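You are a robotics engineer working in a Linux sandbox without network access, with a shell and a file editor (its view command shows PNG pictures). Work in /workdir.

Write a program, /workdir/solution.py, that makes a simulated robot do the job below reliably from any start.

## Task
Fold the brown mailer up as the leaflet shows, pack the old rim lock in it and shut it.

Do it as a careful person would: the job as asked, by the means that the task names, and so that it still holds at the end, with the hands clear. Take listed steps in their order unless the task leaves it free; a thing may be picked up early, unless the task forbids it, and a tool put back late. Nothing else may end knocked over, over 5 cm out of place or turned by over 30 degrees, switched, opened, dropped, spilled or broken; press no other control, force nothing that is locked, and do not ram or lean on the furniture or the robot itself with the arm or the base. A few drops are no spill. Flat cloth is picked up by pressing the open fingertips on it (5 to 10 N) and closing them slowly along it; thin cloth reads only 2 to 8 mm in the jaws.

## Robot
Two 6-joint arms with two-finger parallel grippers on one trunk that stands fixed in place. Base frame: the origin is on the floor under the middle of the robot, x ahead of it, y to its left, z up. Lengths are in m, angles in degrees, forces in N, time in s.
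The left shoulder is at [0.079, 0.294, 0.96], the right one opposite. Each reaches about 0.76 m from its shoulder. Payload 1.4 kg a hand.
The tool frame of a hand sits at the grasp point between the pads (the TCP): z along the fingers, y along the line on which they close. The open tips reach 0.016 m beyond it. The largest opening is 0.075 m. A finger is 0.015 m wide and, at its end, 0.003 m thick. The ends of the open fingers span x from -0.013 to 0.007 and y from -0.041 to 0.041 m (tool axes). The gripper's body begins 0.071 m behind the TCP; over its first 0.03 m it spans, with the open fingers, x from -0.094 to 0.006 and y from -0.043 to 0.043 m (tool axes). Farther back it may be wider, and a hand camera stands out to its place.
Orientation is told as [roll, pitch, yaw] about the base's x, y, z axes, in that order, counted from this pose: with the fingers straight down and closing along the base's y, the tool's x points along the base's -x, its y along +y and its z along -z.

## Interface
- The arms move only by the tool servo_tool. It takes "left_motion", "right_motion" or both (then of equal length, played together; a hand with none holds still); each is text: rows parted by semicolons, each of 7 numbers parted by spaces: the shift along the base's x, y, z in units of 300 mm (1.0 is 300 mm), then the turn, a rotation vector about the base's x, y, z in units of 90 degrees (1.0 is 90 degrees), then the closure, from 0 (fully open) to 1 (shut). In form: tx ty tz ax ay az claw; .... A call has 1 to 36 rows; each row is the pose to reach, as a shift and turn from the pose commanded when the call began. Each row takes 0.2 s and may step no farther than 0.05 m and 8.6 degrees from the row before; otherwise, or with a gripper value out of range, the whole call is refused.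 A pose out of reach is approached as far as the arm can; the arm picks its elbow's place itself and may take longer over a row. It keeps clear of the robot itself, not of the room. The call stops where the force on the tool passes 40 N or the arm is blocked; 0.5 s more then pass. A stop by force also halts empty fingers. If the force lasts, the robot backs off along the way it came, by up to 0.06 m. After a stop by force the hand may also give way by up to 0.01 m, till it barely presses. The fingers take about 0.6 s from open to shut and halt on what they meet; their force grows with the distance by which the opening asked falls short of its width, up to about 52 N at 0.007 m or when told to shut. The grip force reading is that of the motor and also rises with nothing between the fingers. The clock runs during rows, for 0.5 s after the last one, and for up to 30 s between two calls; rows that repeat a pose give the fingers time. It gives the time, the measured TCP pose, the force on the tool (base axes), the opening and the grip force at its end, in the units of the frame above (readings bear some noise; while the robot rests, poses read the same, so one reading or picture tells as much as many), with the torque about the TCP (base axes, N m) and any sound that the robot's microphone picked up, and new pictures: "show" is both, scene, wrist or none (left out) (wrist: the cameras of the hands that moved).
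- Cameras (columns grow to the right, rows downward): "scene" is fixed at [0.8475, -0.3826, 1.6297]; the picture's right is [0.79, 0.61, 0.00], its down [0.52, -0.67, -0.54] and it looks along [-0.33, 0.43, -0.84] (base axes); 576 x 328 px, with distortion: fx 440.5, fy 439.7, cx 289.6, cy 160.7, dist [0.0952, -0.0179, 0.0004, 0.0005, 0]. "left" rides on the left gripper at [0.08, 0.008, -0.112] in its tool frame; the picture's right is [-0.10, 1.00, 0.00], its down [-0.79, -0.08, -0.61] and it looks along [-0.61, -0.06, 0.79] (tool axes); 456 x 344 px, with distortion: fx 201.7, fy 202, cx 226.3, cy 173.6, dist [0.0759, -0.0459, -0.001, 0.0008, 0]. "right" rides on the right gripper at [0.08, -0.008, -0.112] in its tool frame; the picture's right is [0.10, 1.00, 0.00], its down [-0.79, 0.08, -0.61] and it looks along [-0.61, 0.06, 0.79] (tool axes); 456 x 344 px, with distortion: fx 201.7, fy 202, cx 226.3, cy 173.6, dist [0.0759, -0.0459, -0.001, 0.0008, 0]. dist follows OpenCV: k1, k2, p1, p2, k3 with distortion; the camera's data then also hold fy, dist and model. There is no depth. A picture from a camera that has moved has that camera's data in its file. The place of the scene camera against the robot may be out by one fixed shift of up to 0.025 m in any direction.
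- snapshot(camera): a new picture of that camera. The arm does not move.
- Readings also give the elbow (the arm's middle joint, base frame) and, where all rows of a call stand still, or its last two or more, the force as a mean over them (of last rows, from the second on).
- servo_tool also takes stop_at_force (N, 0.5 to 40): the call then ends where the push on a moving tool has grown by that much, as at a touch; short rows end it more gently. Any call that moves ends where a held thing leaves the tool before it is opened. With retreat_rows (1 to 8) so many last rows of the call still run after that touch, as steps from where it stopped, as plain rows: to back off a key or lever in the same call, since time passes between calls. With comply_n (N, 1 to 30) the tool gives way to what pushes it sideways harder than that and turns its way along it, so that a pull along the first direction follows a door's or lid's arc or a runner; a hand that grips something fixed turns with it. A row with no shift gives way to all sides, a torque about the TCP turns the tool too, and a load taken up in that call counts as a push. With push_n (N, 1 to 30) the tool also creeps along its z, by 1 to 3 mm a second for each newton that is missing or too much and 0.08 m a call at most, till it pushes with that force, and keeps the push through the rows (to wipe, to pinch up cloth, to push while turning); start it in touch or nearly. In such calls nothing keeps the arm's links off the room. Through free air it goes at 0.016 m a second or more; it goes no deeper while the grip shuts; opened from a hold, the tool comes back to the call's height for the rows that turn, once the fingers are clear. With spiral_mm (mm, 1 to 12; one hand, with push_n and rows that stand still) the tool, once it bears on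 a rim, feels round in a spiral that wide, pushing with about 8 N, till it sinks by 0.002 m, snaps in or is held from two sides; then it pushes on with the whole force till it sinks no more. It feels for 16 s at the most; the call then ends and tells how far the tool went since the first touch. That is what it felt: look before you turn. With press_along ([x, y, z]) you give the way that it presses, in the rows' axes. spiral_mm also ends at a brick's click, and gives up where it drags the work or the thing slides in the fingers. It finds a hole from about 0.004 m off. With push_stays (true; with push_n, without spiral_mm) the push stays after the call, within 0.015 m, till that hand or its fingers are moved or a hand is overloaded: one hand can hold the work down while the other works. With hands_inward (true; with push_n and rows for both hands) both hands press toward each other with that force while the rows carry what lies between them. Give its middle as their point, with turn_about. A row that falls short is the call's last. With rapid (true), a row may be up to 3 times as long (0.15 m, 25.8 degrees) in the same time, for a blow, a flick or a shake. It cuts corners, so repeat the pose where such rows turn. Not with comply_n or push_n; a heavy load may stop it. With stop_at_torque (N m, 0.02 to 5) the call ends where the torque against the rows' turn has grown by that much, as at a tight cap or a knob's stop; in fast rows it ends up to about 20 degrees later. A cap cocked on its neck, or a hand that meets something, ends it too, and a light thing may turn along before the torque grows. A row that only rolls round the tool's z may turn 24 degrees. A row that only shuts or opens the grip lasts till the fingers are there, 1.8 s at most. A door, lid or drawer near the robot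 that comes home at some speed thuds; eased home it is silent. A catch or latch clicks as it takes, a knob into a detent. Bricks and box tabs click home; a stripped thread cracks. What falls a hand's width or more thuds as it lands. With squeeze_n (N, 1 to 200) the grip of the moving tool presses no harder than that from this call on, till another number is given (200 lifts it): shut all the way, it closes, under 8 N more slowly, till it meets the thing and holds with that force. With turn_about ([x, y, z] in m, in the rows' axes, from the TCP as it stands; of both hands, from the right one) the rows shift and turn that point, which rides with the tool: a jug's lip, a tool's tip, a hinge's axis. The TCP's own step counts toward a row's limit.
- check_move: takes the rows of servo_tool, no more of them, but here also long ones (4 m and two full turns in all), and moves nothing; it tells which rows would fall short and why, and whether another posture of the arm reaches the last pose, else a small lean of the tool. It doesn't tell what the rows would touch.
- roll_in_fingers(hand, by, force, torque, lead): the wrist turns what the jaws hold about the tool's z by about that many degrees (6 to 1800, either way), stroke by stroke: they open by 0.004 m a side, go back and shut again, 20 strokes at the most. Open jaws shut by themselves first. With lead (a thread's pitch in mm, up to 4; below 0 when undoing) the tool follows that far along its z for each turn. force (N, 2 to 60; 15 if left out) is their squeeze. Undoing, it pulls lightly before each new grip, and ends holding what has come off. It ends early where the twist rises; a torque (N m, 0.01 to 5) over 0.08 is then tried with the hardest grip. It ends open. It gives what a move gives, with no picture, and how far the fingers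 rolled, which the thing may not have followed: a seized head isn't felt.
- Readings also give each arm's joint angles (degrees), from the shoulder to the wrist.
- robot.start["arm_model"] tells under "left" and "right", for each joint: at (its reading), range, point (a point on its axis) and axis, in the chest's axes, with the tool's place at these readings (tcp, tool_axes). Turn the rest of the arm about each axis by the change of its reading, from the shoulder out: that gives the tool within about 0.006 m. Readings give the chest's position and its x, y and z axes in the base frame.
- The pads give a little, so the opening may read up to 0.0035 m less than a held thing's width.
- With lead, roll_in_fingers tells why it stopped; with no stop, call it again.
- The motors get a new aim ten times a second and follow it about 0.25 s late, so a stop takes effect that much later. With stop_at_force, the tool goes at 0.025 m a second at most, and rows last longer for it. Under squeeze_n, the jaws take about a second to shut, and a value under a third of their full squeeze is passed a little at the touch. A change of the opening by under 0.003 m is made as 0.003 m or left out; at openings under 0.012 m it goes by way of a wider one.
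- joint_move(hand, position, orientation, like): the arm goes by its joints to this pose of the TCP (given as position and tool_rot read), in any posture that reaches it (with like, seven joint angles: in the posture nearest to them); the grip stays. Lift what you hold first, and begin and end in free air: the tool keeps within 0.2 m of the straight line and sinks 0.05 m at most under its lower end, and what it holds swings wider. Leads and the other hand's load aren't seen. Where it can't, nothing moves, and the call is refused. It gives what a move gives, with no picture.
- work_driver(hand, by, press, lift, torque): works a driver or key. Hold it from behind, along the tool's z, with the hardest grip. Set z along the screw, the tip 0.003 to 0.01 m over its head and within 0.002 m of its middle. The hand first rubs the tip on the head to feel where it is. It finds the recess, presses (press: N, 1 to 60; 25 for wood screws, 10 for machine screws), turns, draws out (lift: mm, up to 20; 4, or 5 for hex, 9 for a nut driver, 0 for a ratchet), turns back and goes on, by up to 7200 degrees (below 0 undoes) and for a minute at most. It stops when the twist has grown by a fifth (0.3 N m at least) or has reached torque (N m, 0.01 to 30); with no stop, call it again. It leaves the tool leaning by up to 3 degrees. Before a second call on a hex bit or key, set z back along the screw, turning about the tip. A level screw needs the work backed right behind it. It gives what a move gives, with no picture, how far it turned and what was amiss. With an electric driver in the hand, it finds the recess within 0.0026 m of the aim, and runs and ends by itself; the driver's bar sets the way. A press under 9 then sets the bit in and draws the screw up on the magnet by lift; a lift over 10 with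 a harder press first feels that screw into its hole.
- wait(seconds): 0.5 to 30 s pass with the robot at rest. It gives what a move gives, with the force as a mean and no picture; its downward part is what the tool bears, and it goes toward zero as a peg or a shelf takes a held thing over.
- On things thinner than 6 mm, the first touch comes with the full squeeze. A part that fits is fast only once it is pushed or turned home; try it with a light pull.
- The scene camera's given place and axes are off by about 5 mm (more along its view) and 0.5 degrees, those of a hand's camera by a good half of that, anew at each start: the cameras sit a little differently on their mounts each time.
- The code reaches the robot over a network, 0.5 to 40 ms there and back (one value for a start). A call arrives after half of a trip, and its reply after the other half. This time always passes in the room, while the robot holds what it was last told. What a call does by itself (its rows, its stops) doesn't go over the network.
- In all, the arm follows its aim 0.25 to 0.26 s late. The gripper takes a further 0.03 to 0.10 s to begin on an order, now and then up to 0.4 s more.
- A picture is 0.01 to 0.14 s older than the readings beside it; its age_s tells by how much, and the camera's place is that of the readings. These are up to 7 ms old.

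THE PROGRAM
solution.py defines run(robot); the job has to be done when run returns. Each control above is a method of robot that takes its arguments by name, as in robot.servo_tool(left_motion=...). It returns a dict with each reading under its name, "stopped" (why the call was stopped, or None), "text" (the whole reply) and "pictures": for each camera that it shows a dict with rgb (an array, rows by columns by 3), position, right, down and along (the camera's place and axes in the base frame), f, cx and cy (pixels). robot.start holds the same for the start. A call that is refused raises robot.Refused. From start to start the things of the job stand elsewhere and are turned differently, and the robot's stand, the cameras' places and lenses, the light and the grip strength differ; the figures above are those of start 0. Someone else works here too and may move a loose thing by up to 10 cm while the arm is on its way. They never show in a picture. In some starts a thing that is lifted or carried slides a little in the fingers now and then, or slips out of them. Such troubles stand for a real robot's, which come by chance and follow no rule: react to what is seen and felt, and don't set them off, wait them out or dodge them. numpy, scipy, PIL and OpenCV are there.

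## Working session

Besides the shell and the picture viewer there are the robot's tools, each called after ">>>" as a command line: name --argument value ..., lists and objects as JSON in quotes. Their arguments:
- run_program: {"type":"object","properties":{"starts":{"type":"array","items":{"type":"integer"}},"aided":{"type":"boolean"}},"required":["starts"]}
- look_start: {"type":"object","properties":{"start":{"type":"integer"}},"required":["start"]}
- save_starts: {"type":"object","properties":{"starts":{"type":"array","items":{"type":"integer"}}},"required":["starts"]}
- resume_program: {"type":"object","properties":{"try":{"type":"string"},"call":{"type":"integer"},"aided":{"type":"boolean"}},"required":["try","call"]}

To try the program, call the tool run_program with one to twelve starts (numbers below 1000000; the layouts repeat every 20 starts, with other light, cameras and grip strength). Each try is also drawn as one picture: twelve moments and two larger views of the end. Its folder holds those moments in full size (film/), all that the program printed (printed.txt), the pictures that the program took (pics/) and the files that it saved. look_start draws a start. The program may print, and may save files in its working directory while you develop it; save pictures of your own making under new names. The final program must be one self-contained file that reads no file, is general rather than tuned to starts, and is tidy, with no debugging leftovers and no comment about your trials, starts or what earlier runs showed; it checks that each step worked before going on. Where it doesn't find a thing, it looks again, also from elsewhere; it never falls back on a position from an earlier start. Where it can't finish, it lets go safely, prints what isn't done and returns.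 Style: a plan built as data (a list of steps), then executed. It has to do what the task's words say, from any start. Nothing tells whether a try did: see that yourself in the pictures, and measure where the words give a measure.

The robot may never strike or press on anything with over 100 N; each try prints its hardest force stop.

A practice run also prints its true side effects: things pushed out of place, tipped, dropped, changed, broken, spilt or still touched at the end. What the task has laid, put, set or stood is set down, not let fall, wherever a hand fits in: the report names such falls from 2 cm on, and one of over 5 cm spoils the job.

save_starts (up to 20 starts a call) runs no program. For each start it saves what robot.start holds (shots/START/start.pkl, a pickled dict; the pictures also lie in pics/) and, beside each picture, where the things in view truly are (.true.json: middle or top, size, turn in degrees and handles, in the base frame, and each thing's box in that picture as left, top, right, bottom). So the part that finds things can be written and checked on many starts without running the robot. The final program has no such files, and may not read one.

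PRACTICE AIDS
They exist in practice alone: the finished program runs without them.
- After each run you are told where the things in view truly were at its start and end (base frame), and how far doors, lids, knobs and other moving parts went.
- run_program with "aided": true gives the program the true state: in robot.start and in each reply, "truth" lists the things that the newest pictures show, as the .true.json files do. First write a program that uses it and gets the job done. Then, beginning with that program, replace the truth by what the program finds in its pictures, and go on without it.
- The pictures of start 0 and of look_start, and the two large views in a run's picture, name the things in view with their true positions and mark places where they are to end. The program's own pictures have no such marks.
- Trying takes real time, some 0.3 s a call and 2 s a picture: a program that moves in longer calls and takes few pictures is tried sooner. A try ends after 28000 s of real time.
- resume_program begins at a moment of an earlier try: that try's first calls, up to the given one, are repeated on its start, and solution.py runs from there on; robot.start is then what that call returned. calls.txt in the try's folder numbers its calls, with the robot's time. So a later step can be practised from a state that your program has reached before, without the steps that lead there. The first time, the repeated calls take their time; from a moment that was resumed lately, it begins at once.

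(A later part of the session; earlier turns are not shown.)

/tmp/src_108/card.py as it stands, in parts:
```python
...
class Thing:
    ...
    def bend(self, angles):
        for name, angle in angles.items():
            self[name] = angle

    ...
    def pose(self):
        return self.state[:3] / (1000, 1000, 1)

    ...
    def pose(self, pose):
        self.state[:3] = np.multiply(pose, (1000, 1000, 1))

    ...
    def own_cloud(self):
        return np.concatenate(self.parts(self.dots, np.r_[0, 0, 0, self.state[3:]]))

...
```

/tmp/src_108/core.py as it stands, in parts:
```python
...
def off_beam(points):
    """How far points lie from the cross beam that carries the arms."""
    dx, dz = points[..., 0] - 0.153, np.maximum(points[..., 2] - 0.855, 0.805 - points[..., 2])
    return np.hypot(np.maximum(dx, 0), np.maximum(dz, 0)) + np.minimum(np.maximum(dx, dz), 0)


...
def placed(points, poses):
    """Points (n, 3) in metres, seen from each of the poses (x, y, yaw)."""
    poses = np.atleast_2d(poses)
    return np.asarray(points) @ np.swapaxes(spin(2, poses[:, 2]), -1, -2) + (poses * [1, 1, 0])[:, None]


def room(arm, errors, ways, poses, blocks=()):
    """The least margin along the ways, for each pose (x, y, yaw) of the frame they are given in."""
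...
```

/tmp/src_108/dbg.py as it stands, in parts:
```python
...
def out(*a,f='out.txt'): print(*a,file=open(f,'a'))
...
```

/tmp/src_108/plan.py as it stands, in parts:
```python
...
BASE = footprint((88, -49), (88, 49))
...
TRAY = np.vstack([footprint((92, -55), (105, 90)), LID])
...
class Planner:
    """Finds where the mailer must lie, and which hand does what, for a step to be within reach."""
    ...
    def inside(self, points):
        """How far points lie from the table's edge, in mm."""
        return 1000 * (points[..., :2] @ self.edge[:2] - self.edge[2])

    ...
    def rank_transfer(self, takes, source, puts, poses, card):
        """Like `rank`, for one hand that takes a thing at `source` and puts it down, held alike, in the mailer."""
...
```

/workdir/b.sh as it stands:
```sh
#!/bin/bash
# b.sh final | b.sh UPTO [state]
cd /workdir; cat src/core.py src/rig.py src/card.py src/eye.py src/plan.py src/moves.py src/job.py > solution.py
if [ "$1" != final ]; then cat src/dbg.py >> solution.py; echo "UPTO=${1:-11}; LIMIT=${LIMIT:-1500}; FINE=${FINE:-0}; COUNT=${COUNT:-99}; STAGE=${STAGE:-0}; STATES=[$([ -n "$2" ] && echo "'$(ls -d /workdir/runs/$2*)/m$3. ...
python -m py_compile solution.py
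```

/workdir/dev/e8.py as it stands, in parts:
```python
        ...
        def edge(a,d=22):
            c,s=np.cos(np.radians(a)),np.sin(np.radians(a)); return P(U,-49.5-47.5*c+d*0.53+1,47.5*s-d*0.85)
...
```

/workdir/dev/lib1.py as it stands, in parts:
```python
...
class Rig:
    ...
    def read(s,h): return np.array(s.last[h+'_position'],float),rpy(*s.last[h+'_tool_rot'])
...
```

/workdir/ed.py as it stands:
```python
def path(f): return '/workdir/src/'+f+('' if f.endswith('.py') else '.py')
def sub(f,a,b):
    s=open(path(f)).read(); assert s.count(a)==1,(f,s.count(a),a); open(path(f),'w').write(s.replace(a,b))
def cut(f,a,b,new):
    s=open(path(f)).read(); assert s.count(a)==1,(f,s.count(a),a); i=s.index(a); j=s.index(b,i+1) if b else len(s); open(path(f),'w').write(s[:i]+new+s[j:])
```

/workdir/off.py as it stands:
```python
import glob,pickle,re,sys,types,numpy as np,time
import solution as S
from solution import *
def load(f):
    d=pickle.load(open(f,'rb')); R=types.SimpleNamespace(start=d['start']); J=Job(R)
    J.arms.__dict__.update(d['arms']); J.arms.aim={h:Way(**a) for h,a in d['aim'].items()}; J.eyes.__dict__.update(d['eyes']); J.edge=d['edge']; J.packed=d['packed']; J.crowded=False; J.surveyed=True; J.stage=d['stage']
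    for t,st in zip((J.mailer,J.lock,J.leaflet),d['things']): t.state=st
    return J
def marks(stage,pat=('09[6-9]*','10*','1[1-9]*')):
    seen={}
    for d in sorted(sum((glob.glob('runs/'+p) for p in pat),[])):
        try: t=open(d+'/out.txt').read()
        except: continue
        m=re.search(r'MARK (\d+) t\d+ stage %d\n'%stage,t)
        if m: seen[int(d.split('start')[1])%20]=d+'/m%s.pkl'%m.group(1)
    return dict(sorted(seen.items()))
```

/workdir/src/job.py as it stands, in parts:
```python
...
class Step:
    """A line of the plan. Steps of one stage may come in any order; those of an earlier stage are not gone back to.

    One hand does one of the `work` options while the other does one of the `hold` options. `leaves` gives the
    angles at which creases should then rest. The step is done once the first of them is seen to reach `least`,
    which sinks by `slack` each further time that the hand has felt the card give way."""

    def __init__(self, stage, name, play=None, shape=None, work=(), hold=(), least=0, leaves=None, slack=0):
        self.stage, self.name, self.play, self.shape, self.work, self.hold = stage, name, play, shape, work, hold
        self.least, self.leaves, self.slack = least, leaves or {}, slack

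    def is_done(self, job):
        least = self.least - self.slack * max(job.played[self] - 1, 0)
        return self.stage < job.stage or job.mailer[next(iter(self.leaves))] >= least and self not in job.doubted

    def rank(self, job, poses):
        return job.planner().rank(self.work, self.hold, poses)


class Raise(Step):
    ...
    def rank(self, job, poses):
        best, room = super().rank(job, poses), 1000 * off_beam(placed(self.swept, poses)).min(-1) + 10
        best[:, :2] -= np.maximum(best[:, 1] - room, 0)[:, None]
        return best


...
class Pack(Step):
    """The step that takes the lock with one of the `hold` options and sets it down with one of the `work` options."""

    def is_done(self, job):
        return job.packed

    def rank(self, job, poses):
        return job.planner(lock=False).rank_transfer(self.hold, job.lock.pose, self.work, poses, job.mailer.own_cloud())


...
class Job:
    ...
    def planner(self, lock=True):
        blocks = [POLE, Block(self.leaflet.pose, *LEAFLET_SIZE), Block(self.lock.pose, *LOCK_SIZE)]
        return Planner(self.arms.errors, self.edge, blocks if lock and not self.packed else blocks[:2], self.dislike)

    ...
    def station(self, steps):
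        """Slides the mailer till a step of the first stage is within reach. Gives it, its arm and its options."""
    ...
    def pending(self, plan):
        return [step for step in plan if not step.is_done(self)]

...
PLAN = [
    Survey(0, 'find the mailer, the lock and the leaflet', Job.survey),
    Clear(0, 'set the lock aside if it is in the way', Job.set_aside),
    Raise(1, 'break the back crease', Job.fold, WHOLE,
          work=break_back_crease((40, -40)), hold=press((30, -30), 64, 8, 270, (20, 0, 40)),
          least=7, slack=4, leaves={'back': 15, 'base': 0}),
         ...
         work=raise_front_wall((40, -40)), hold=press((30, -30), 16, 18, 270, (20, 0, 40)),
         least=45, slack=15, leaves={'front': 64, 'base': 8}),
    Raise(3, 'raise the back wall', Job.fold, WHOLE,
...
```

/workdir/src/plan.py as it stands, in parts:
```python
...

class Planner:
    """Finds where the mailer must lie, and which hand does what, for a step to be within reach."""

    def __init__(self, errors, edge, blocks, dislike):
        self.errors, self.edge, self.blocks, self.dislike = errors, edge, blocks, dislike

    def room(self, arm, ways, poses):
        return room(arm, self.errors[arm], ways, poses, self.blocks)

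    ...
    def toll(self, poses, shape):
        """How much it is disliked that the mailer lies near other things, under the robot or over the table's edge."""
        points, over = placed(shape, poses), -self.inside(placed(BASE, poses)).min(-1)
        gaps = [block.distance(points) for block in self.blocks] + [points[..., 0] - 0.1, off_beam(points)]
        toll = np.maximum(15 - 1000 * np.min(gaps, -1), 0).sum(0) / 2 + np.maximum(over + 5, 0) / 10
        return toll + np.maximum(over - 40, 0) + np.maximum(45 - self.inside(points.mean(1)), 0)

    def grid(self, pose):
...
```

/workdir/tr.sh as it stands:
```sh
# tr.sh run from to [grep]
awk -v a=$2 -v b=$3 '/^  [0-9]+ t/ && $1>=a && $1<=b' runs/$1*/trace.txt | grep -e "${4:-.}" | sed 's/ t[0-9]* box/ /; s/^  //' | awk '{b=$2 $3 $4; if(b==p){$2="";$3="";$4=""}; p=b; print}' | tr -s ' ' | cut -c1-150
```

View /tmp/m.png

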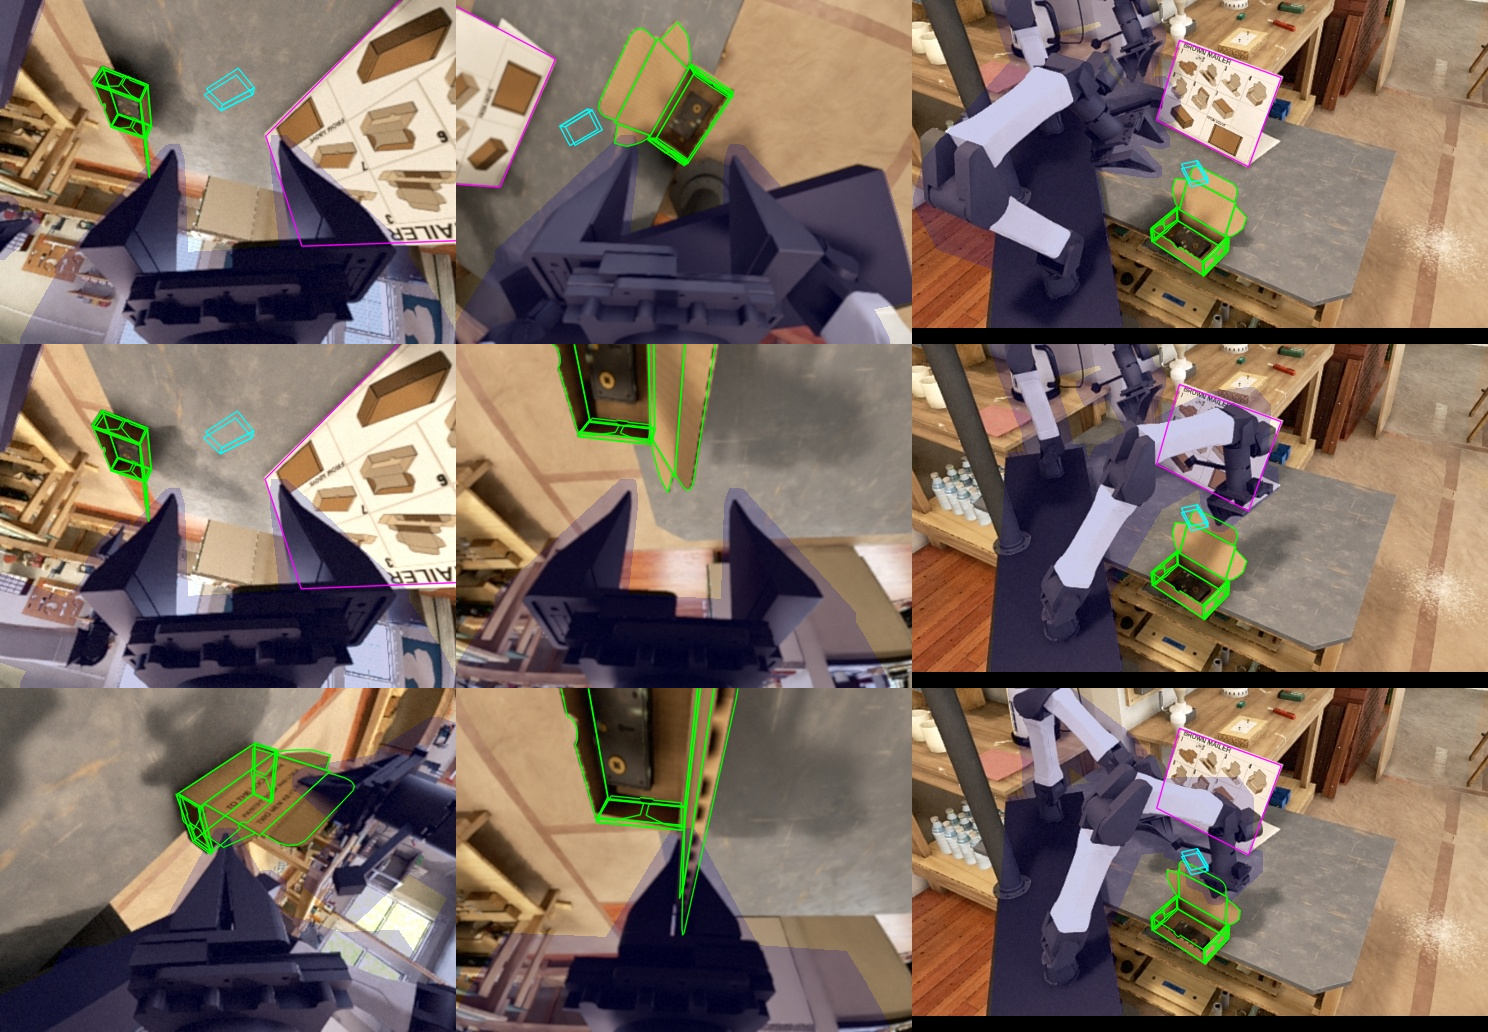

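```bash
cd /workdir && grep -n "toll\|\.shape" src/job.py | cut -c1-170; cat > a_.py <<'E'
from off import *
import collections
res=collections.defaultdict(list)
for d in sorted(glob.glob('runs/10[2-9]*')+glob.glob('runs/098*')):
    try: log=pickle.load(open(d+'/log.pkl','rb')); t=open(d+'/out.txt').read()
    except: continue
    ms=[(int(a),int(b)) for a,b in re.findall(r'MARK (\d+) t\d+ stage (\d+)',t)]
    worst={}
    for r in log:
        if not r['calls']: continue
        n=r['calls'][-1][1]; st=[b for a,b in ms if a<=n]
        if not st: continue
        P=Planner(None,r['edge'],[],None); pose=r['after'][:3]/(1e3,1e3,1)
        over=-P.inside(placed(BASE,pose[None])).min(); c=P.inside(pose)
        g=0 if st[-1]<=2 else 1 if st[-1]==3 else 2 if st[-1]<=5 else 3
        worst[g]=max(worst.get(g,(-999,)),(round(over),round(c)))
    print(d[5:],[worst.get(g) for g in range(4)])
E
python a_.py
```

```text
23:        self.stage, self.name, self.play, self.shape, self.work, self.hold = stage, name, play, shape, work, hold
394:        poses, cost, first_leg = planner.trips(self.mailer.pose, step.shape, grasps, 90 if flat else 180)
397:        score = 2 * ranks[:, 0] - cost[some] - 3 * planner.toll(poses[some], step.shape)
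413:            goal = near[np.argmax(2 * step.rank(self, near)[:, 0] - 3 * planner.toll(near, step.shape))]
098_start114 [(24, 65), (17, 69), (22, 65), (-14, 115)]
098_start202 [(4, 58), (3, 59), (-7, 100), (-6, 99)]
098_start206 [(19, 61), (19, 61), (19, 61), (5, 93)]
098_start72 [(14, 45), (29, 39), (31, 38), (-31, 129)]
102_start220 [(17, 64), (13, 66), (14, 65), (2, 98)]
102_start221 [(17, 49), (16, 50), (27, 65), (17, 79)]
102_start227 [(20, 47), (20, 47), (31, 41), (-49, 148)]
102_start228 [(25, 47), (24, 47), (15, 84), (17, 82)]
102_start230 [(30, 46), (30, 45), (31, 44), (8, 87)]
102_start231 [(-7, 66), (-13, 69), (-35, 103), (-77, 177)]
102_start233 [(14, 71), (9, 74), (-27, 92), (-19, 110)]
102_start237 [(31, 65), (26, 65), (27, 64), (-86, 182)]
103_start243 [(32, 57), (29, 58), (31, 57), (-44, 142)]
103_start255 [(25, 41), (23, 43), (26, 67), (2, 94)]
103_start259 [(11, 52), (10, 57), (10, 57), (8, 90)]
105_start309 [(11, 61), (10, 62), (10, 61), (1, 90)]
105_start316 [(6, 51), (4, 56), (14, 85), (10, 89)]
107_start407 [(15, 51), (15, 51), (22, 79), (-38, 110)]
107_start409 [(-1, 56), (-2, 56), (-2, 56), (15, 79)]
107_start412 [(12, 59), (11, 61), (13, 59), (3, 93)]
107_start413 [(25, 62), (25, 63), (-34, 87), (-23, 108)]
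107_start416 [(29, 41), (29, 41), (31, 40), (-7, 102)]
107_start417 [(21, 54), (18, 56), (18, 56), (-63, 163)]
108_start400 [(10, 60), (8, 64), (-78, 179), (-26, 127)]
108_start401 [(16, 48), (18, 43), (30, 59), (29, 62)]
108_start403 [(-13, 64), (-12, 104), (-8, 98), (-100, 197)]
108_start405 [(39, 52), (35, 54), (36, 54), (-49, 149)]
108_start408 [(23, 46), (22, 46), (13, 49), (7, 89)]
108_start410 [(38, 60), (37, 60), (40, 58), (-65, 163)]
108_start415 [(11, 54), (11, 54), (10, 84), (12, 83)]
108_start418 [(30, 37), (29, 38), (37, 34), (-37, 133)]
109_start402 [(5, 45), (14, 46), (21, 70), (34, 67)]
109_start404 [(-7, 63), (-7, 64), (-46, 145), (-104, 204)]
109_start406 [(11, 66), (7, 68), (-20, 121), (-30, 126)]
109_start411 [(17, 50), (36, 40), (40, 38), (-15, 108)]
109_start414 [(36, 36), (35, 40), (39, 39), (-27, 120)]
109_start419 [(23, 47), (22, 52), (22, 52), (146, -84)]
109_start421 [(23, 42), (22, 42), (22, 43), (21, 73)]
109_start429 [(-3, 76), (22, 50), (23, 48), (28, 71)]
```

```bash
cd /workdir && cat > a_.py <<'E'
from ed import *
sub('plan','''        return toll + np.maximum(over - 40, 0) + np.maximum(45 - self.inside(points.mean(1)), 0)
''','''        balance = np.minimum(self.inside(points.mean(1)) - 45, self.inside(poses) - (75 if shape is TRAY else 35))
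        return toll + np.maximum(over - 40, 0) - np.minimum(balance, 0)
''')
sub('plan','''class Planner:''','''def capped(best, room):
    """A table of scores and margins, both lowered where the margin is more than this room."""
    best[:, :2] -= np.maximum(best[:, 1] - room, 0)[:, None]
    return best


class Planner:''')
sub('job','''        best, room = super().rank(job, poses), 1000 * off_beam(placed(self.swept, poses)).min(-1) + 10
        best[:, :2] -= np.maximum(best[:, 1] - room, 0)[:, None]
        return best
''','''        return capped(super().rank(job, poses), 1000 * off_beam(placed(self.swept, poses)).min(-1) + 10)
''')
sub('job','''sets it down with one of the `work` options."""
''','''sets it down with one of the `work` options.

    For that the tray must stand well in from the table's edge."""
''')
sub('job','''        return job.planner(lock=False).rank_transfer(self.hold, job.lock.pose, self.work, poses, job.mailer.own_cloud())
''','''        planner = job.planner(lock=False)
        best = planner.rank_transfer(self.hold, job.lock.pose, self.work, poses, job.mailer.own_cloud())
        return capped(best, planner.inside(poses) - 58)
''')
E
python a_.py && ./b.sh final && cat > c_.py <<'E'
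from off import *
import sys
def sim(f,upto=11):
    J=load(f); out=[]; steps=J.pending(PLAN); J.spot_lock=lambda *a:True; J.eyes.views=lambda:[]
    def carry(o,route,end): J.mailer.pose=end; out.append('c(%.0f %.0f %.0f|%.0f)'%(*end*(1e3,1e3,1),J.planner().inside(end)))
    J.carry=carry
    while (steps:=J.pending(PLAN)) and steps[0].stage<=10:
        J.stage=steps[0].stage
        try: step,arm,w,h=J.station(steps)
        except Trouble as e: out.append('TROUBLE '+str(e)); break
        out.append('%d%s%.0f'%(step.stage,arm[0],step.rank(J,J.mailer.pose[None])[0,1])); J.mailer.bend(step.leaves)
        if step.stage==7: J.packed=True; out.append('in%.0f'%J.planner().inside(J.mailer.pose))
    return ' '.join(out)
for k,f in marks(7).items():
    if k%2==int(sys.argv[1]): t=time.time(); print(k,sim(f),'t%.0f'%(time.time()-t),flush=True)
E
export OMP_NUM_THREADS=1 OPENBLAS_NUM_THREADS=1; (timeout 570 python c_.py 0 >/tmp/o0 2>&1 & timeout 570 python c_.py 1 >/tmp/o1 2>&1; wait); cat /tmp/o0 /tmp/o1
```

```text
0 c(318 190 -104|135) 7l25 in135 8l20 8r21 c(343 115 -29|101) 9l25 10l25 t20
2 c(365 233 57|122) 7l25 in122 8r16 c(365 208 87|97) 8l25 c(365 208 162|97) 9l25 10l25 t20
4 7r25 in201 8r25 c(373 78 243|201) 8l25 9r25 10r25 t12
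6 7r25 in126 c(458 83 91|161) 8r25 8l22 c(458 83 136|161) 9l25 10l25 t20
8 c(341 250 86|90) 7l25 in90 8r23 8l17 c(341 275 -4|115) 9l25 10l25 t10
10 c(469 57 88|251) 7r25 in251 8r23 8l24 c(469 57 133|251) 9l25 10l25 t21
12 c(390 86 -103|214) 7r25 in214 8l20 8r19 c(365 86 -133|196) 9r25 10r25 t23
14 c(323 188 -114|151) 7l25 in151 8l25 8r19 c(373 138 -24|152) 9l25 10l25 t22
16 c(341 163 -118|136) 7r25 in136 8l25 8r24 9r20 10r24 t6
18 c(459 75 451|257) 7r25 in257 8r25 8l18 c(434 75 496|239) 9l25 10l25 t19
1 c(333 341 97|172) 7l25 in172 8r25 c(333 341 232|172) 8r25 c(333 341 187|172) 9l25 10l25 t15
3 7r9 in200 c(448 105 89|270) 8r25 8l23 c(398 105 59|234) 9r25 10r25 t29
5 7r25 in201 8r25 c(365 20 243|148) 8l25 9r24 10r24 t12
7 c(308 129 -109|187) 7r25 in187 8l15 c(333 -21 -64|100) 8r25 9l13 10l13 t17
9 c(360 290 -253|167) 7l25 in167 8r25 c(360 290 -148|167) 8r25 c(360 315 -178|192) 9l25 10l25 t17
11 7r22 in154 c(357 174 -129|205) 8r19 8l19 9r25 10r25 t11
13 7r25 in87 8r25 c(438 159 62|112) 8r25 9r20 10r20 t10
15 c(355 220 84|109) 7l25 in109 8r22 8l23 c(330 220 159|108) 9l25 10l25 t10
17 7r25 in167 c(472 100 -266|185) 8r25 8l22 c(472 100 -221|185) 9l25 10l25 t26
19 7r25 in263 c(469 123 93|298) 8r25 8l17 c(419 123 138|261) 9l25 10l25 t25
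```

```bash
cd /workdir && bash tr.sh 109_start429 84 112; grep -v "^ \[\[" runs/109_start414/out.txt | head -12 | cut -c1-140; grep -n "front ear" -A3 runs/109_start419/out.txt | sed -n 5,20p | cut -c1-140
```

```text
85 (357 229 31) |l(-3 160 13) e(-2 0 -2) w0 
86 |l(-1 159 3) e(0 -1 0) w0
87 |r(0 0 93) e(0 0 0) w0
91 |r(-2 -1 13) e(-2 -1 -2) w0
92 |r(-3 -3 5) e(-3 -2 2) w0
93 (367 201 18) |l(18 148 4) e(-17 5 1) w0 |r(-8 -11 6) e(6 -2 3) w0 
94 |l(20 148 4) e(-15 4 1) w0
95 (368 200 17) |l(18 149 3) e(-14 3 0) w0 
96 |l(21 147 3) e(-11 2 0) w0
97 (369 199 17) |l(23 148 4) e(-8 1 1) w0 
98 (369 199 16) |l(23 147 3) e(-5 0 0) w0 
99 (369 200 17) |r(-5 -7 10) e(10 1 7) w0 
102 (369 199 17) |l(19 152 8) e(0 0 0) w0 |r(-7 -6 9) e(-1 2 0) w0 
103 |l(19 151 8) e(0 0 0) w0
104 |l(19 151 8) e(0 0 0) w0
105 (369 200 17) |l(24 143 97) e(0 0 1) w0 
106 |r(-8 -7 8) e(0 1 0) w0
107 |r(-8 -7 8) e(0 1 0) w0
108 (369 199 17) |r(-26 -16 90) e(-1 0 -1) w0 
109 |l(-28 165 217) e(1 0 0) w74
110 |r(-107 -69 164) e(0 -1 0) w75
MARK 0 t0 stage 0
   lock 3 True cov0.62 (240 -48 -25)
    4 lock at (609 -3 750) -24.0
   look 8 err(-1 6 0) cov0.99 
   lock 24 True cov0.68 (-6 5 1)
MARK 24 t64 stage 1
   lock 27 False cov0.00 (-6 5 1)
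 carried left(0 160 3)+right(120 0 3) 4 to(324 172 -34) miss(2 -5 -3)
   lock 55 True cov0.70 (-5 5 1)
 carried left(0 160 3)+right(120 0 3) 2 to(326 161 -19) miss(-3 8 0)
   lock 85 True cov0.54 (-5 5 1)
 carried left(0 160 3)+right(120 0 3) 3 to(324 133 -33) miss(2 -9 -1)
22: > fold the left front ear in: left m25 opt 7/12
23-   look 291 err(0 -1 0) cov0.99 lfe 28/94
24-MARK 291 t494 stage 4
25-   look 294 err(0 -1 0) cov0.99 lfe 29/94
26: > fold the left front ear in: left m25 opt 5/5
27-   look 298 err(0 0 0) cov0.99 lfe 32/94
28-   look 306 err(2 -2 0) cov1.00 lfe 32/94
29-   look 322 err(-1 -1 0) cov0.99 lfe 9/102
--
32: > fold the left front ear in: left m25 opt 6/19
33-   look 329 err(-1 -1 0) cov0.99 lfe 0/102
34-   look 337 err(1 -1 -1) cov1.00 lfe -0/102
35-   look 352 err(-1 -1 0) cov1.00 lfe 90/102
```

```bash
cd /workdir && sed -n '/^class Arms/,$p' src/rig.py src/core.py | head -190
```

```text
class Arms:
    """Moves the hands along waypoints, making up for the arms' errors, friction and softness."""

    def __init__(self, robot):
        self.robot, self.last, self.clicks, self.adrift, self.shortfall = robot, robot.start, 0, set(), 0.0
        self.errors = dict.fromkeys(SIDE, USUAL)
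        self.heading = {arm: np.zeros(6) for arm in SIDE}
        self.command = {arm: self.reading(arm) for arm in SIDE}
        self.aim = {arm: self.where(arm, Way((0, 0, 0), DOWN, gap=OPEN)) for arm in SIDE}

    def reading(self, arm):
        axes = Rotation.from_euler('xyz', self.last[arm + '_tool_rot'], degrees=True).as_matrix() @ DOWN
        return np.array(self.last[arm + '_position'], float), axes

    def pose(self, arm):
        q = inverse(arm, *self.reading(arm))[0]
        return true_pose(arm, self.errors[arm], q + sag(arm, q))

    def where(self, arm, like=None):
        like = like or self.aim[arm]
        return like.slack().holding(*self.pose(arm))

    def width(self, arm):
        return 1000 * self.last[arm + '_width']

    def go(self, paths, step=30.0, swing=7.0, dwell=0, lead=LEAD, laden=False, **options):
        """Both hands run through their waypoints together, at most `step` mm and `swing` degrees a row."""
        paths = {arm: [self.aim[arm]] + ([ways] if isinstance(ways, Way) else list(ways))
                 for arm, ways in paths.items()}
        rows = {arm: [] for arm in paths}
        for legs in zip(*map(itertools.pairwise, paths.values())):
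            count = max(math.ceil(max(1000 * np.linalg.norm(b.tcp - a.tcp) / step,
                                      np.linalg.norm(turn_of(b.axes @ a.axes.T)) / swing, 0.2)
                                  + np.linalg.norm(b.push - a.push) / 4 - 0.1) for a, b in legs)
            for arm, (a, b) in zip(paths, legs):
                rows[arm] += [a.toward(b, (i + 1) / count) for i in range(count)]
        orders = self.split({arm: self.orders(arm, ways + ways[-1:] * dwell, lead) for arm, ways in rows.items()})
        self.aim.update({arm: ways[-1] for arm, ways in rows.items()})
        self.shortfall = 0.0
        while any(orders.values()):
            done = self.send({arm: some[:36] for arm, some in orders.items()}, laden, options)
            orders = self.split({arm: some[done:] for arm, some in orders.items()})

    def track(self, paths, within=3.0, **options):
        """Like `go`, but the first hand insists and stays where its waypoints say. Tells its last miss in mm."""
        arm, first, extra, miss = next(iter(paths)), 0, np.zeros(3), np.zeros(3)
        for k, way in enumerate(paths[arm]):
            if way.insist or k + 1 == len(paths[arm]):
                some = {each: ways[first:k + 1] for each, ways in paths.items()}
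                extra, first = extra * 0.6 * (first == k and way.insist > 0), k + 1
                some[arm][-1] = way.but(push=way.push + extra)
                self.go(some, **options)
                for _ in range(max(4, round(0.6 * way.insist)) if way.insist else 0):
                    miss = way.at - self.where(arm).at
                    if np.linalg.norm(miss) > within:
                        extra = extra + 0.7 * np.linalg.solve(give(arm, way) + np.eye(3), miss)
                        extra *= min(1, way.insist / np.linalg.norm(extra))
                        lead = min(options.get('lead', LEAD), LEAD + 0.005 - np.linalg.norm(miss) / 1000)
                        self.go({arm: way.but(push=way.push + extra)}, **{**options, 'lead': max(lead, 0.06)})
                if way.stay:
                    self.go({arm: self.aim[arm]}, dwell=round(5 * way.stay))
                    miss = way.at - self.where(arm).at
        return np.linalg.norm(miss)

    def grip(self, arm, gap, force=200):
        """Moves only the fingers, till they come to rest. Tells their opening."""
        self.aim[arm] = self.aim[arm].but(gap=gap)
        for _ in range(4):
            before = self.width(arm)
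            self.send({arm: [(*self.command[arm], 1 - gap / OPEN)]}, False, {'squeeze_n': force})
            if abs(self.width(arm) - before) < 0.7 or abs(self.width(arm) - gap) < 3.5:
                break
        return self.width(arm)

    def relax(self, arm):
        """Takes the place where the hand is as its aim."""
        self.aim[arm] = self.where(arm)
        if arm in self.adrift:
            self.command[arm] = self.reading(arm)
            self.settle(arm)

    def settle(self, arm):
        """Tells the arm its pose outright, if a call was cut short or the hand is not where it should be."""
        if arm in self.adrift or math.dist(self.where(arm).at, self.aim[arm].at) > 15:
            tcp, axes = self.command[arm]
            rot = Rotation.from_matrix(axes @ DOWN).as_euler('xyz', degrees=True)
            like = np.insert(inverse(arm, tcp, axes)[0], 2, 0)
            with contextlib.suppress(self.robot.Refused):
                self.last = self.robot.joint_move(hand=arm, position=list(tcp), orientation=list(rot), like=list(like))
                self.adrift.discard(arm)

    def orders(self, arm, ways, lead):
        """The poses to command, at most `lead` beyond the hand: it counts as blocked if it trails them by much more."""
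        before, orders = self.aim[arm].joints(arm), []
        for way in ways:
            q = way.joints(arm)
            self.heading[arm] = np.clip(self.heading[arm] + (q - before) / 0.2, -1, 1)
            before = q
            bend = deflection(arm, q, way.point, way.push)
            bend *= lead / max(math.dist(forward(arm, q + bend)[0], way.tcp), lead)
            q = motors(arm, self.errors[arm], way.tcp, way.axes)[0] - sag(arm, q) + STICTION * self.heading[arm] + bend
            orders.append((*forward(arm, q)[:2], float(np.clip(1 - way.gap / OPEN, 0, 1))))
        return orders

    def split(self, orders):
        """Divides the rows that step farther than a row may."""
        done = {arm: [(*self.command[arm], None)] for arm in orders}
        for row in zip(*orders.values()):
            legs = [(done[arm][-1], order) for arm, order in zip(orders, row)]
            count = 1 + int(max(max(np.linalg.norm(b[0] - a[0]) / 0.049, np.linalg.norm(turn_of(b[1] @ a[1].T)) / 8.4)
                                for a, b in legs))
            for arm, (a, b) in zip(orders, legs):
                done[arm] += [(a[0] + (b[0] - a[0]) * t, turn(turn_of(b[1] @ a[1].T) * t) @ a[1], b[2])
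                              for t in np.arange(1, count + 1) / count]
        return {arm: some[1:] for arm, some in done.items()}

    def send(self, orders, laden, options):
        """Plays the rows, and tells how many of them are done with."""
        motions = {}
        for arm, some in orders.items():
            tcp, axes = self.command[arm]
            rows = [(*(p - tcp) / 0.3, *turn_of(m @ axes.T) / 90, claw) for p, m, claw in some]
            motions[arm + '_motion'] = ';'.join(' '.join('%.6f' % x for x in row) for row in rows)
        self.last = self.robot.servo_tool(**motions, **options)
        stop, text = self.last['stopped'], self.last['text']
        self.clicks += 'heard: click' in text
        short = {arm: (int(row), float(by)) for arm, row, by in re.findall(SHORT, text)}
        done = min([row for row, _ in short.values()] + [36])
        for arm, some in orders.items():
            tcp, axes, _ = some[:done][-1]
            if arm in short:
                tcp = tcp + short[arm][1] * unit(self.reading(arm)[0] - tcp)
            self.command[arm] = tcp, axes
        self.command.update({arm: self.reading(arm) for arm in SIDE if stop})
        self.adrift |= set(SIDE if stop else short)
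        self.shortfall += sum(by for _, by in short.values())
        if self.shortfall > 0.025:
            raise Trouble('a pose was out of reach')
        if stop and (laden or 'left the tool' not in stop):
            raise Trouble(stop)
        return max(int(re.search(r'row (\d+)', stop)[1]) - 1, 1) if stop else done
"""Folds the brown mailer as its leaflet shows, packs the rim lock in it and shuts it.

PLAN, at the end, lists the steps. For each one the mailer is slid to where the arms can do it, the hands run
through waypoints given in the mailer's own frame, and the cameras then check how its creases have come to rest.
"""
import collections
import contextlib
import functools
import itertools
import math
import re

import cv2
import numpy as np
from scipy.spatial import cKDTree
from scipy.spatial.transform import Rotation

SIDE = {'left': 1, 'right': -1}
OTHER = {'left': 'right', 'right': 'left'}
TABLE = 0.740
OPEN = 75.0
DOWN = np.diag([-1.0, 1.0, -1.0])


def cs(degrees):
    return np.cos(np.radians(degrees)), np.sin(np.radians(degrees))


def spin(axis, degrees):
    """Rotation matrices about the x (0), y (1) or z (2) axis."""
    c, s = cs(np.asarray(degrees, float))
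    m = np.zeros(c.shape + (3, 3))
    i, j = (axis + 1) % 3, (axis + 2) % 3
    m[..., axis, axis] = 1
    m[..., i, i] = m[..., j, j] = c
    m[..., j, i], m[..., i, j] = s, -s
    return m


def turn(vector):
    return Rotation.from_rotvec(np.radians(vector)).as_matrix()


def turn_of(matrix):
    return Rotation.from_matrix(matrix).as_rotvec(degrees=True)


def apply(matrix, vector):
    return (matrix @ np.asarray(vector, float)[..., None])[..., 0]
```

```bash
cd /workdir && python - <<'E'
import cv2,numpy as np
cv2.imwrite('/tmp/m.png',np.vstack([cv2.imread('/workdir/runs/109_start419/looks/%04d.jpg'%n) for n in (291,322)]))
E
grep -n "front wall" -A3 runs/109_start402/out.txt | cut -c1-120; grep -h "^   look" runs/10[2-9]*/out.txt | grep -o "[a-z]* -\?[0-9]*/-\?[0-9]*" | awk '{split($2,a,"/"); d=a[1]-a[2]; if(d<0)d=-d; if(d>25) c[$1]++} END{for(k in c) print k,c[k]}' | tr '\n' ' '
```

```text
13: > raise the front wall: right m25 opt 0/3
14-   look 146 err(-2 -3 1) cov1.00 fr 39/64
15-MARK 146 t253 stage 2
16-   look 149 err(-2 -3 1) cov1.00 fr 39/64
17: > raise the front wall: right m25 opt 1/3
18-   look 153 err(-2 -3 1) cov1.00 fr 39/64
19-   look 159 err(-3 0 1) cov1.00 fr 38/64
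20-   look 192 err(-1 -3 1) cov1.00 fr 39/73
lfe 8 li 1 fr 17 lbe 15 tilt 5 
```

View /tmp/m.png

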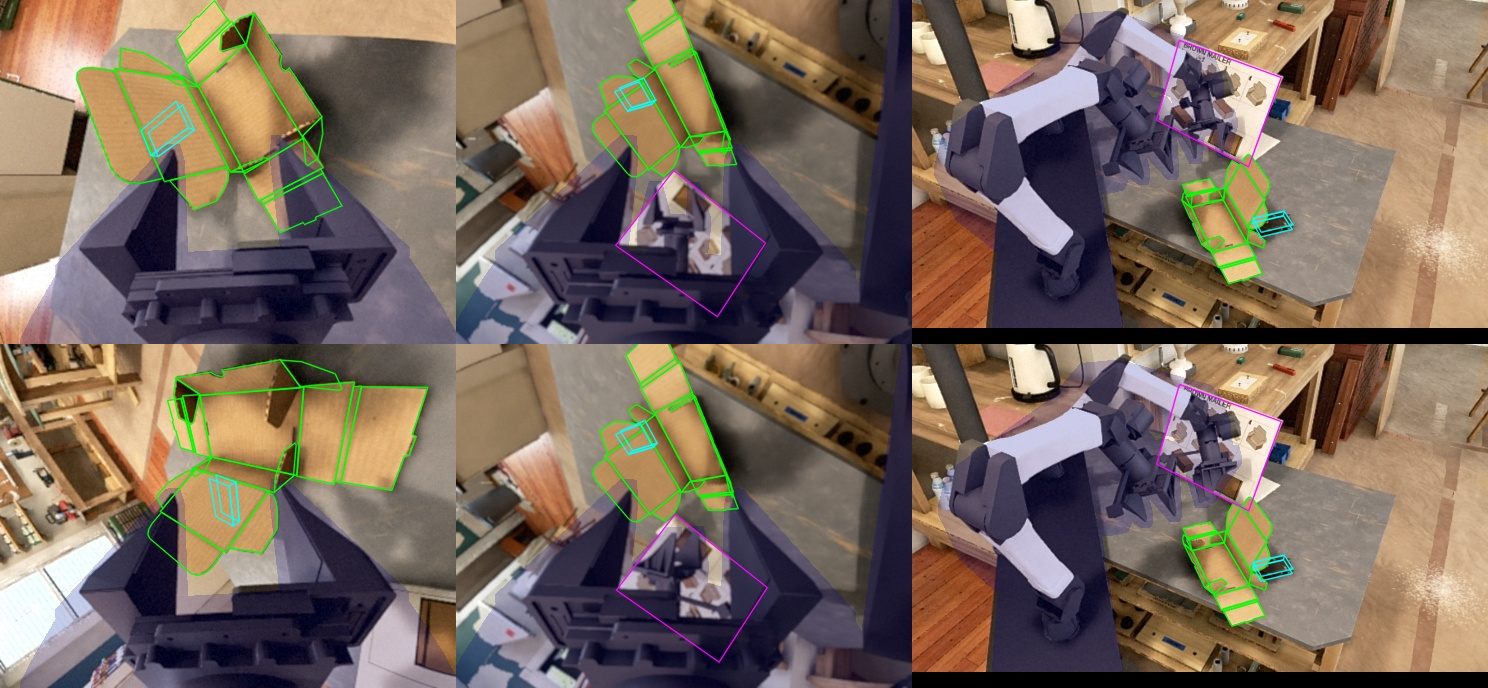

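```bash
cd /workdir && cat > a_.py <<'E'
from ed import *
sub('job','which sinks by `slack` each further time that the hand has felt the card give way."""','which sinks by `slack`, then faster, each further time that the hand has felt the card give way."""')
sub('job','self.slack * max(job.played[self] - 1, 0)','self.slack * max(job.played[self] - 1, 0) ** 2')
sub('job',"least=45, slack=15","least=45, slack=12")
E
python a_.py && FINE=0 LIMIT=2600 ./b.sh 12
```

```text
(no output)
```

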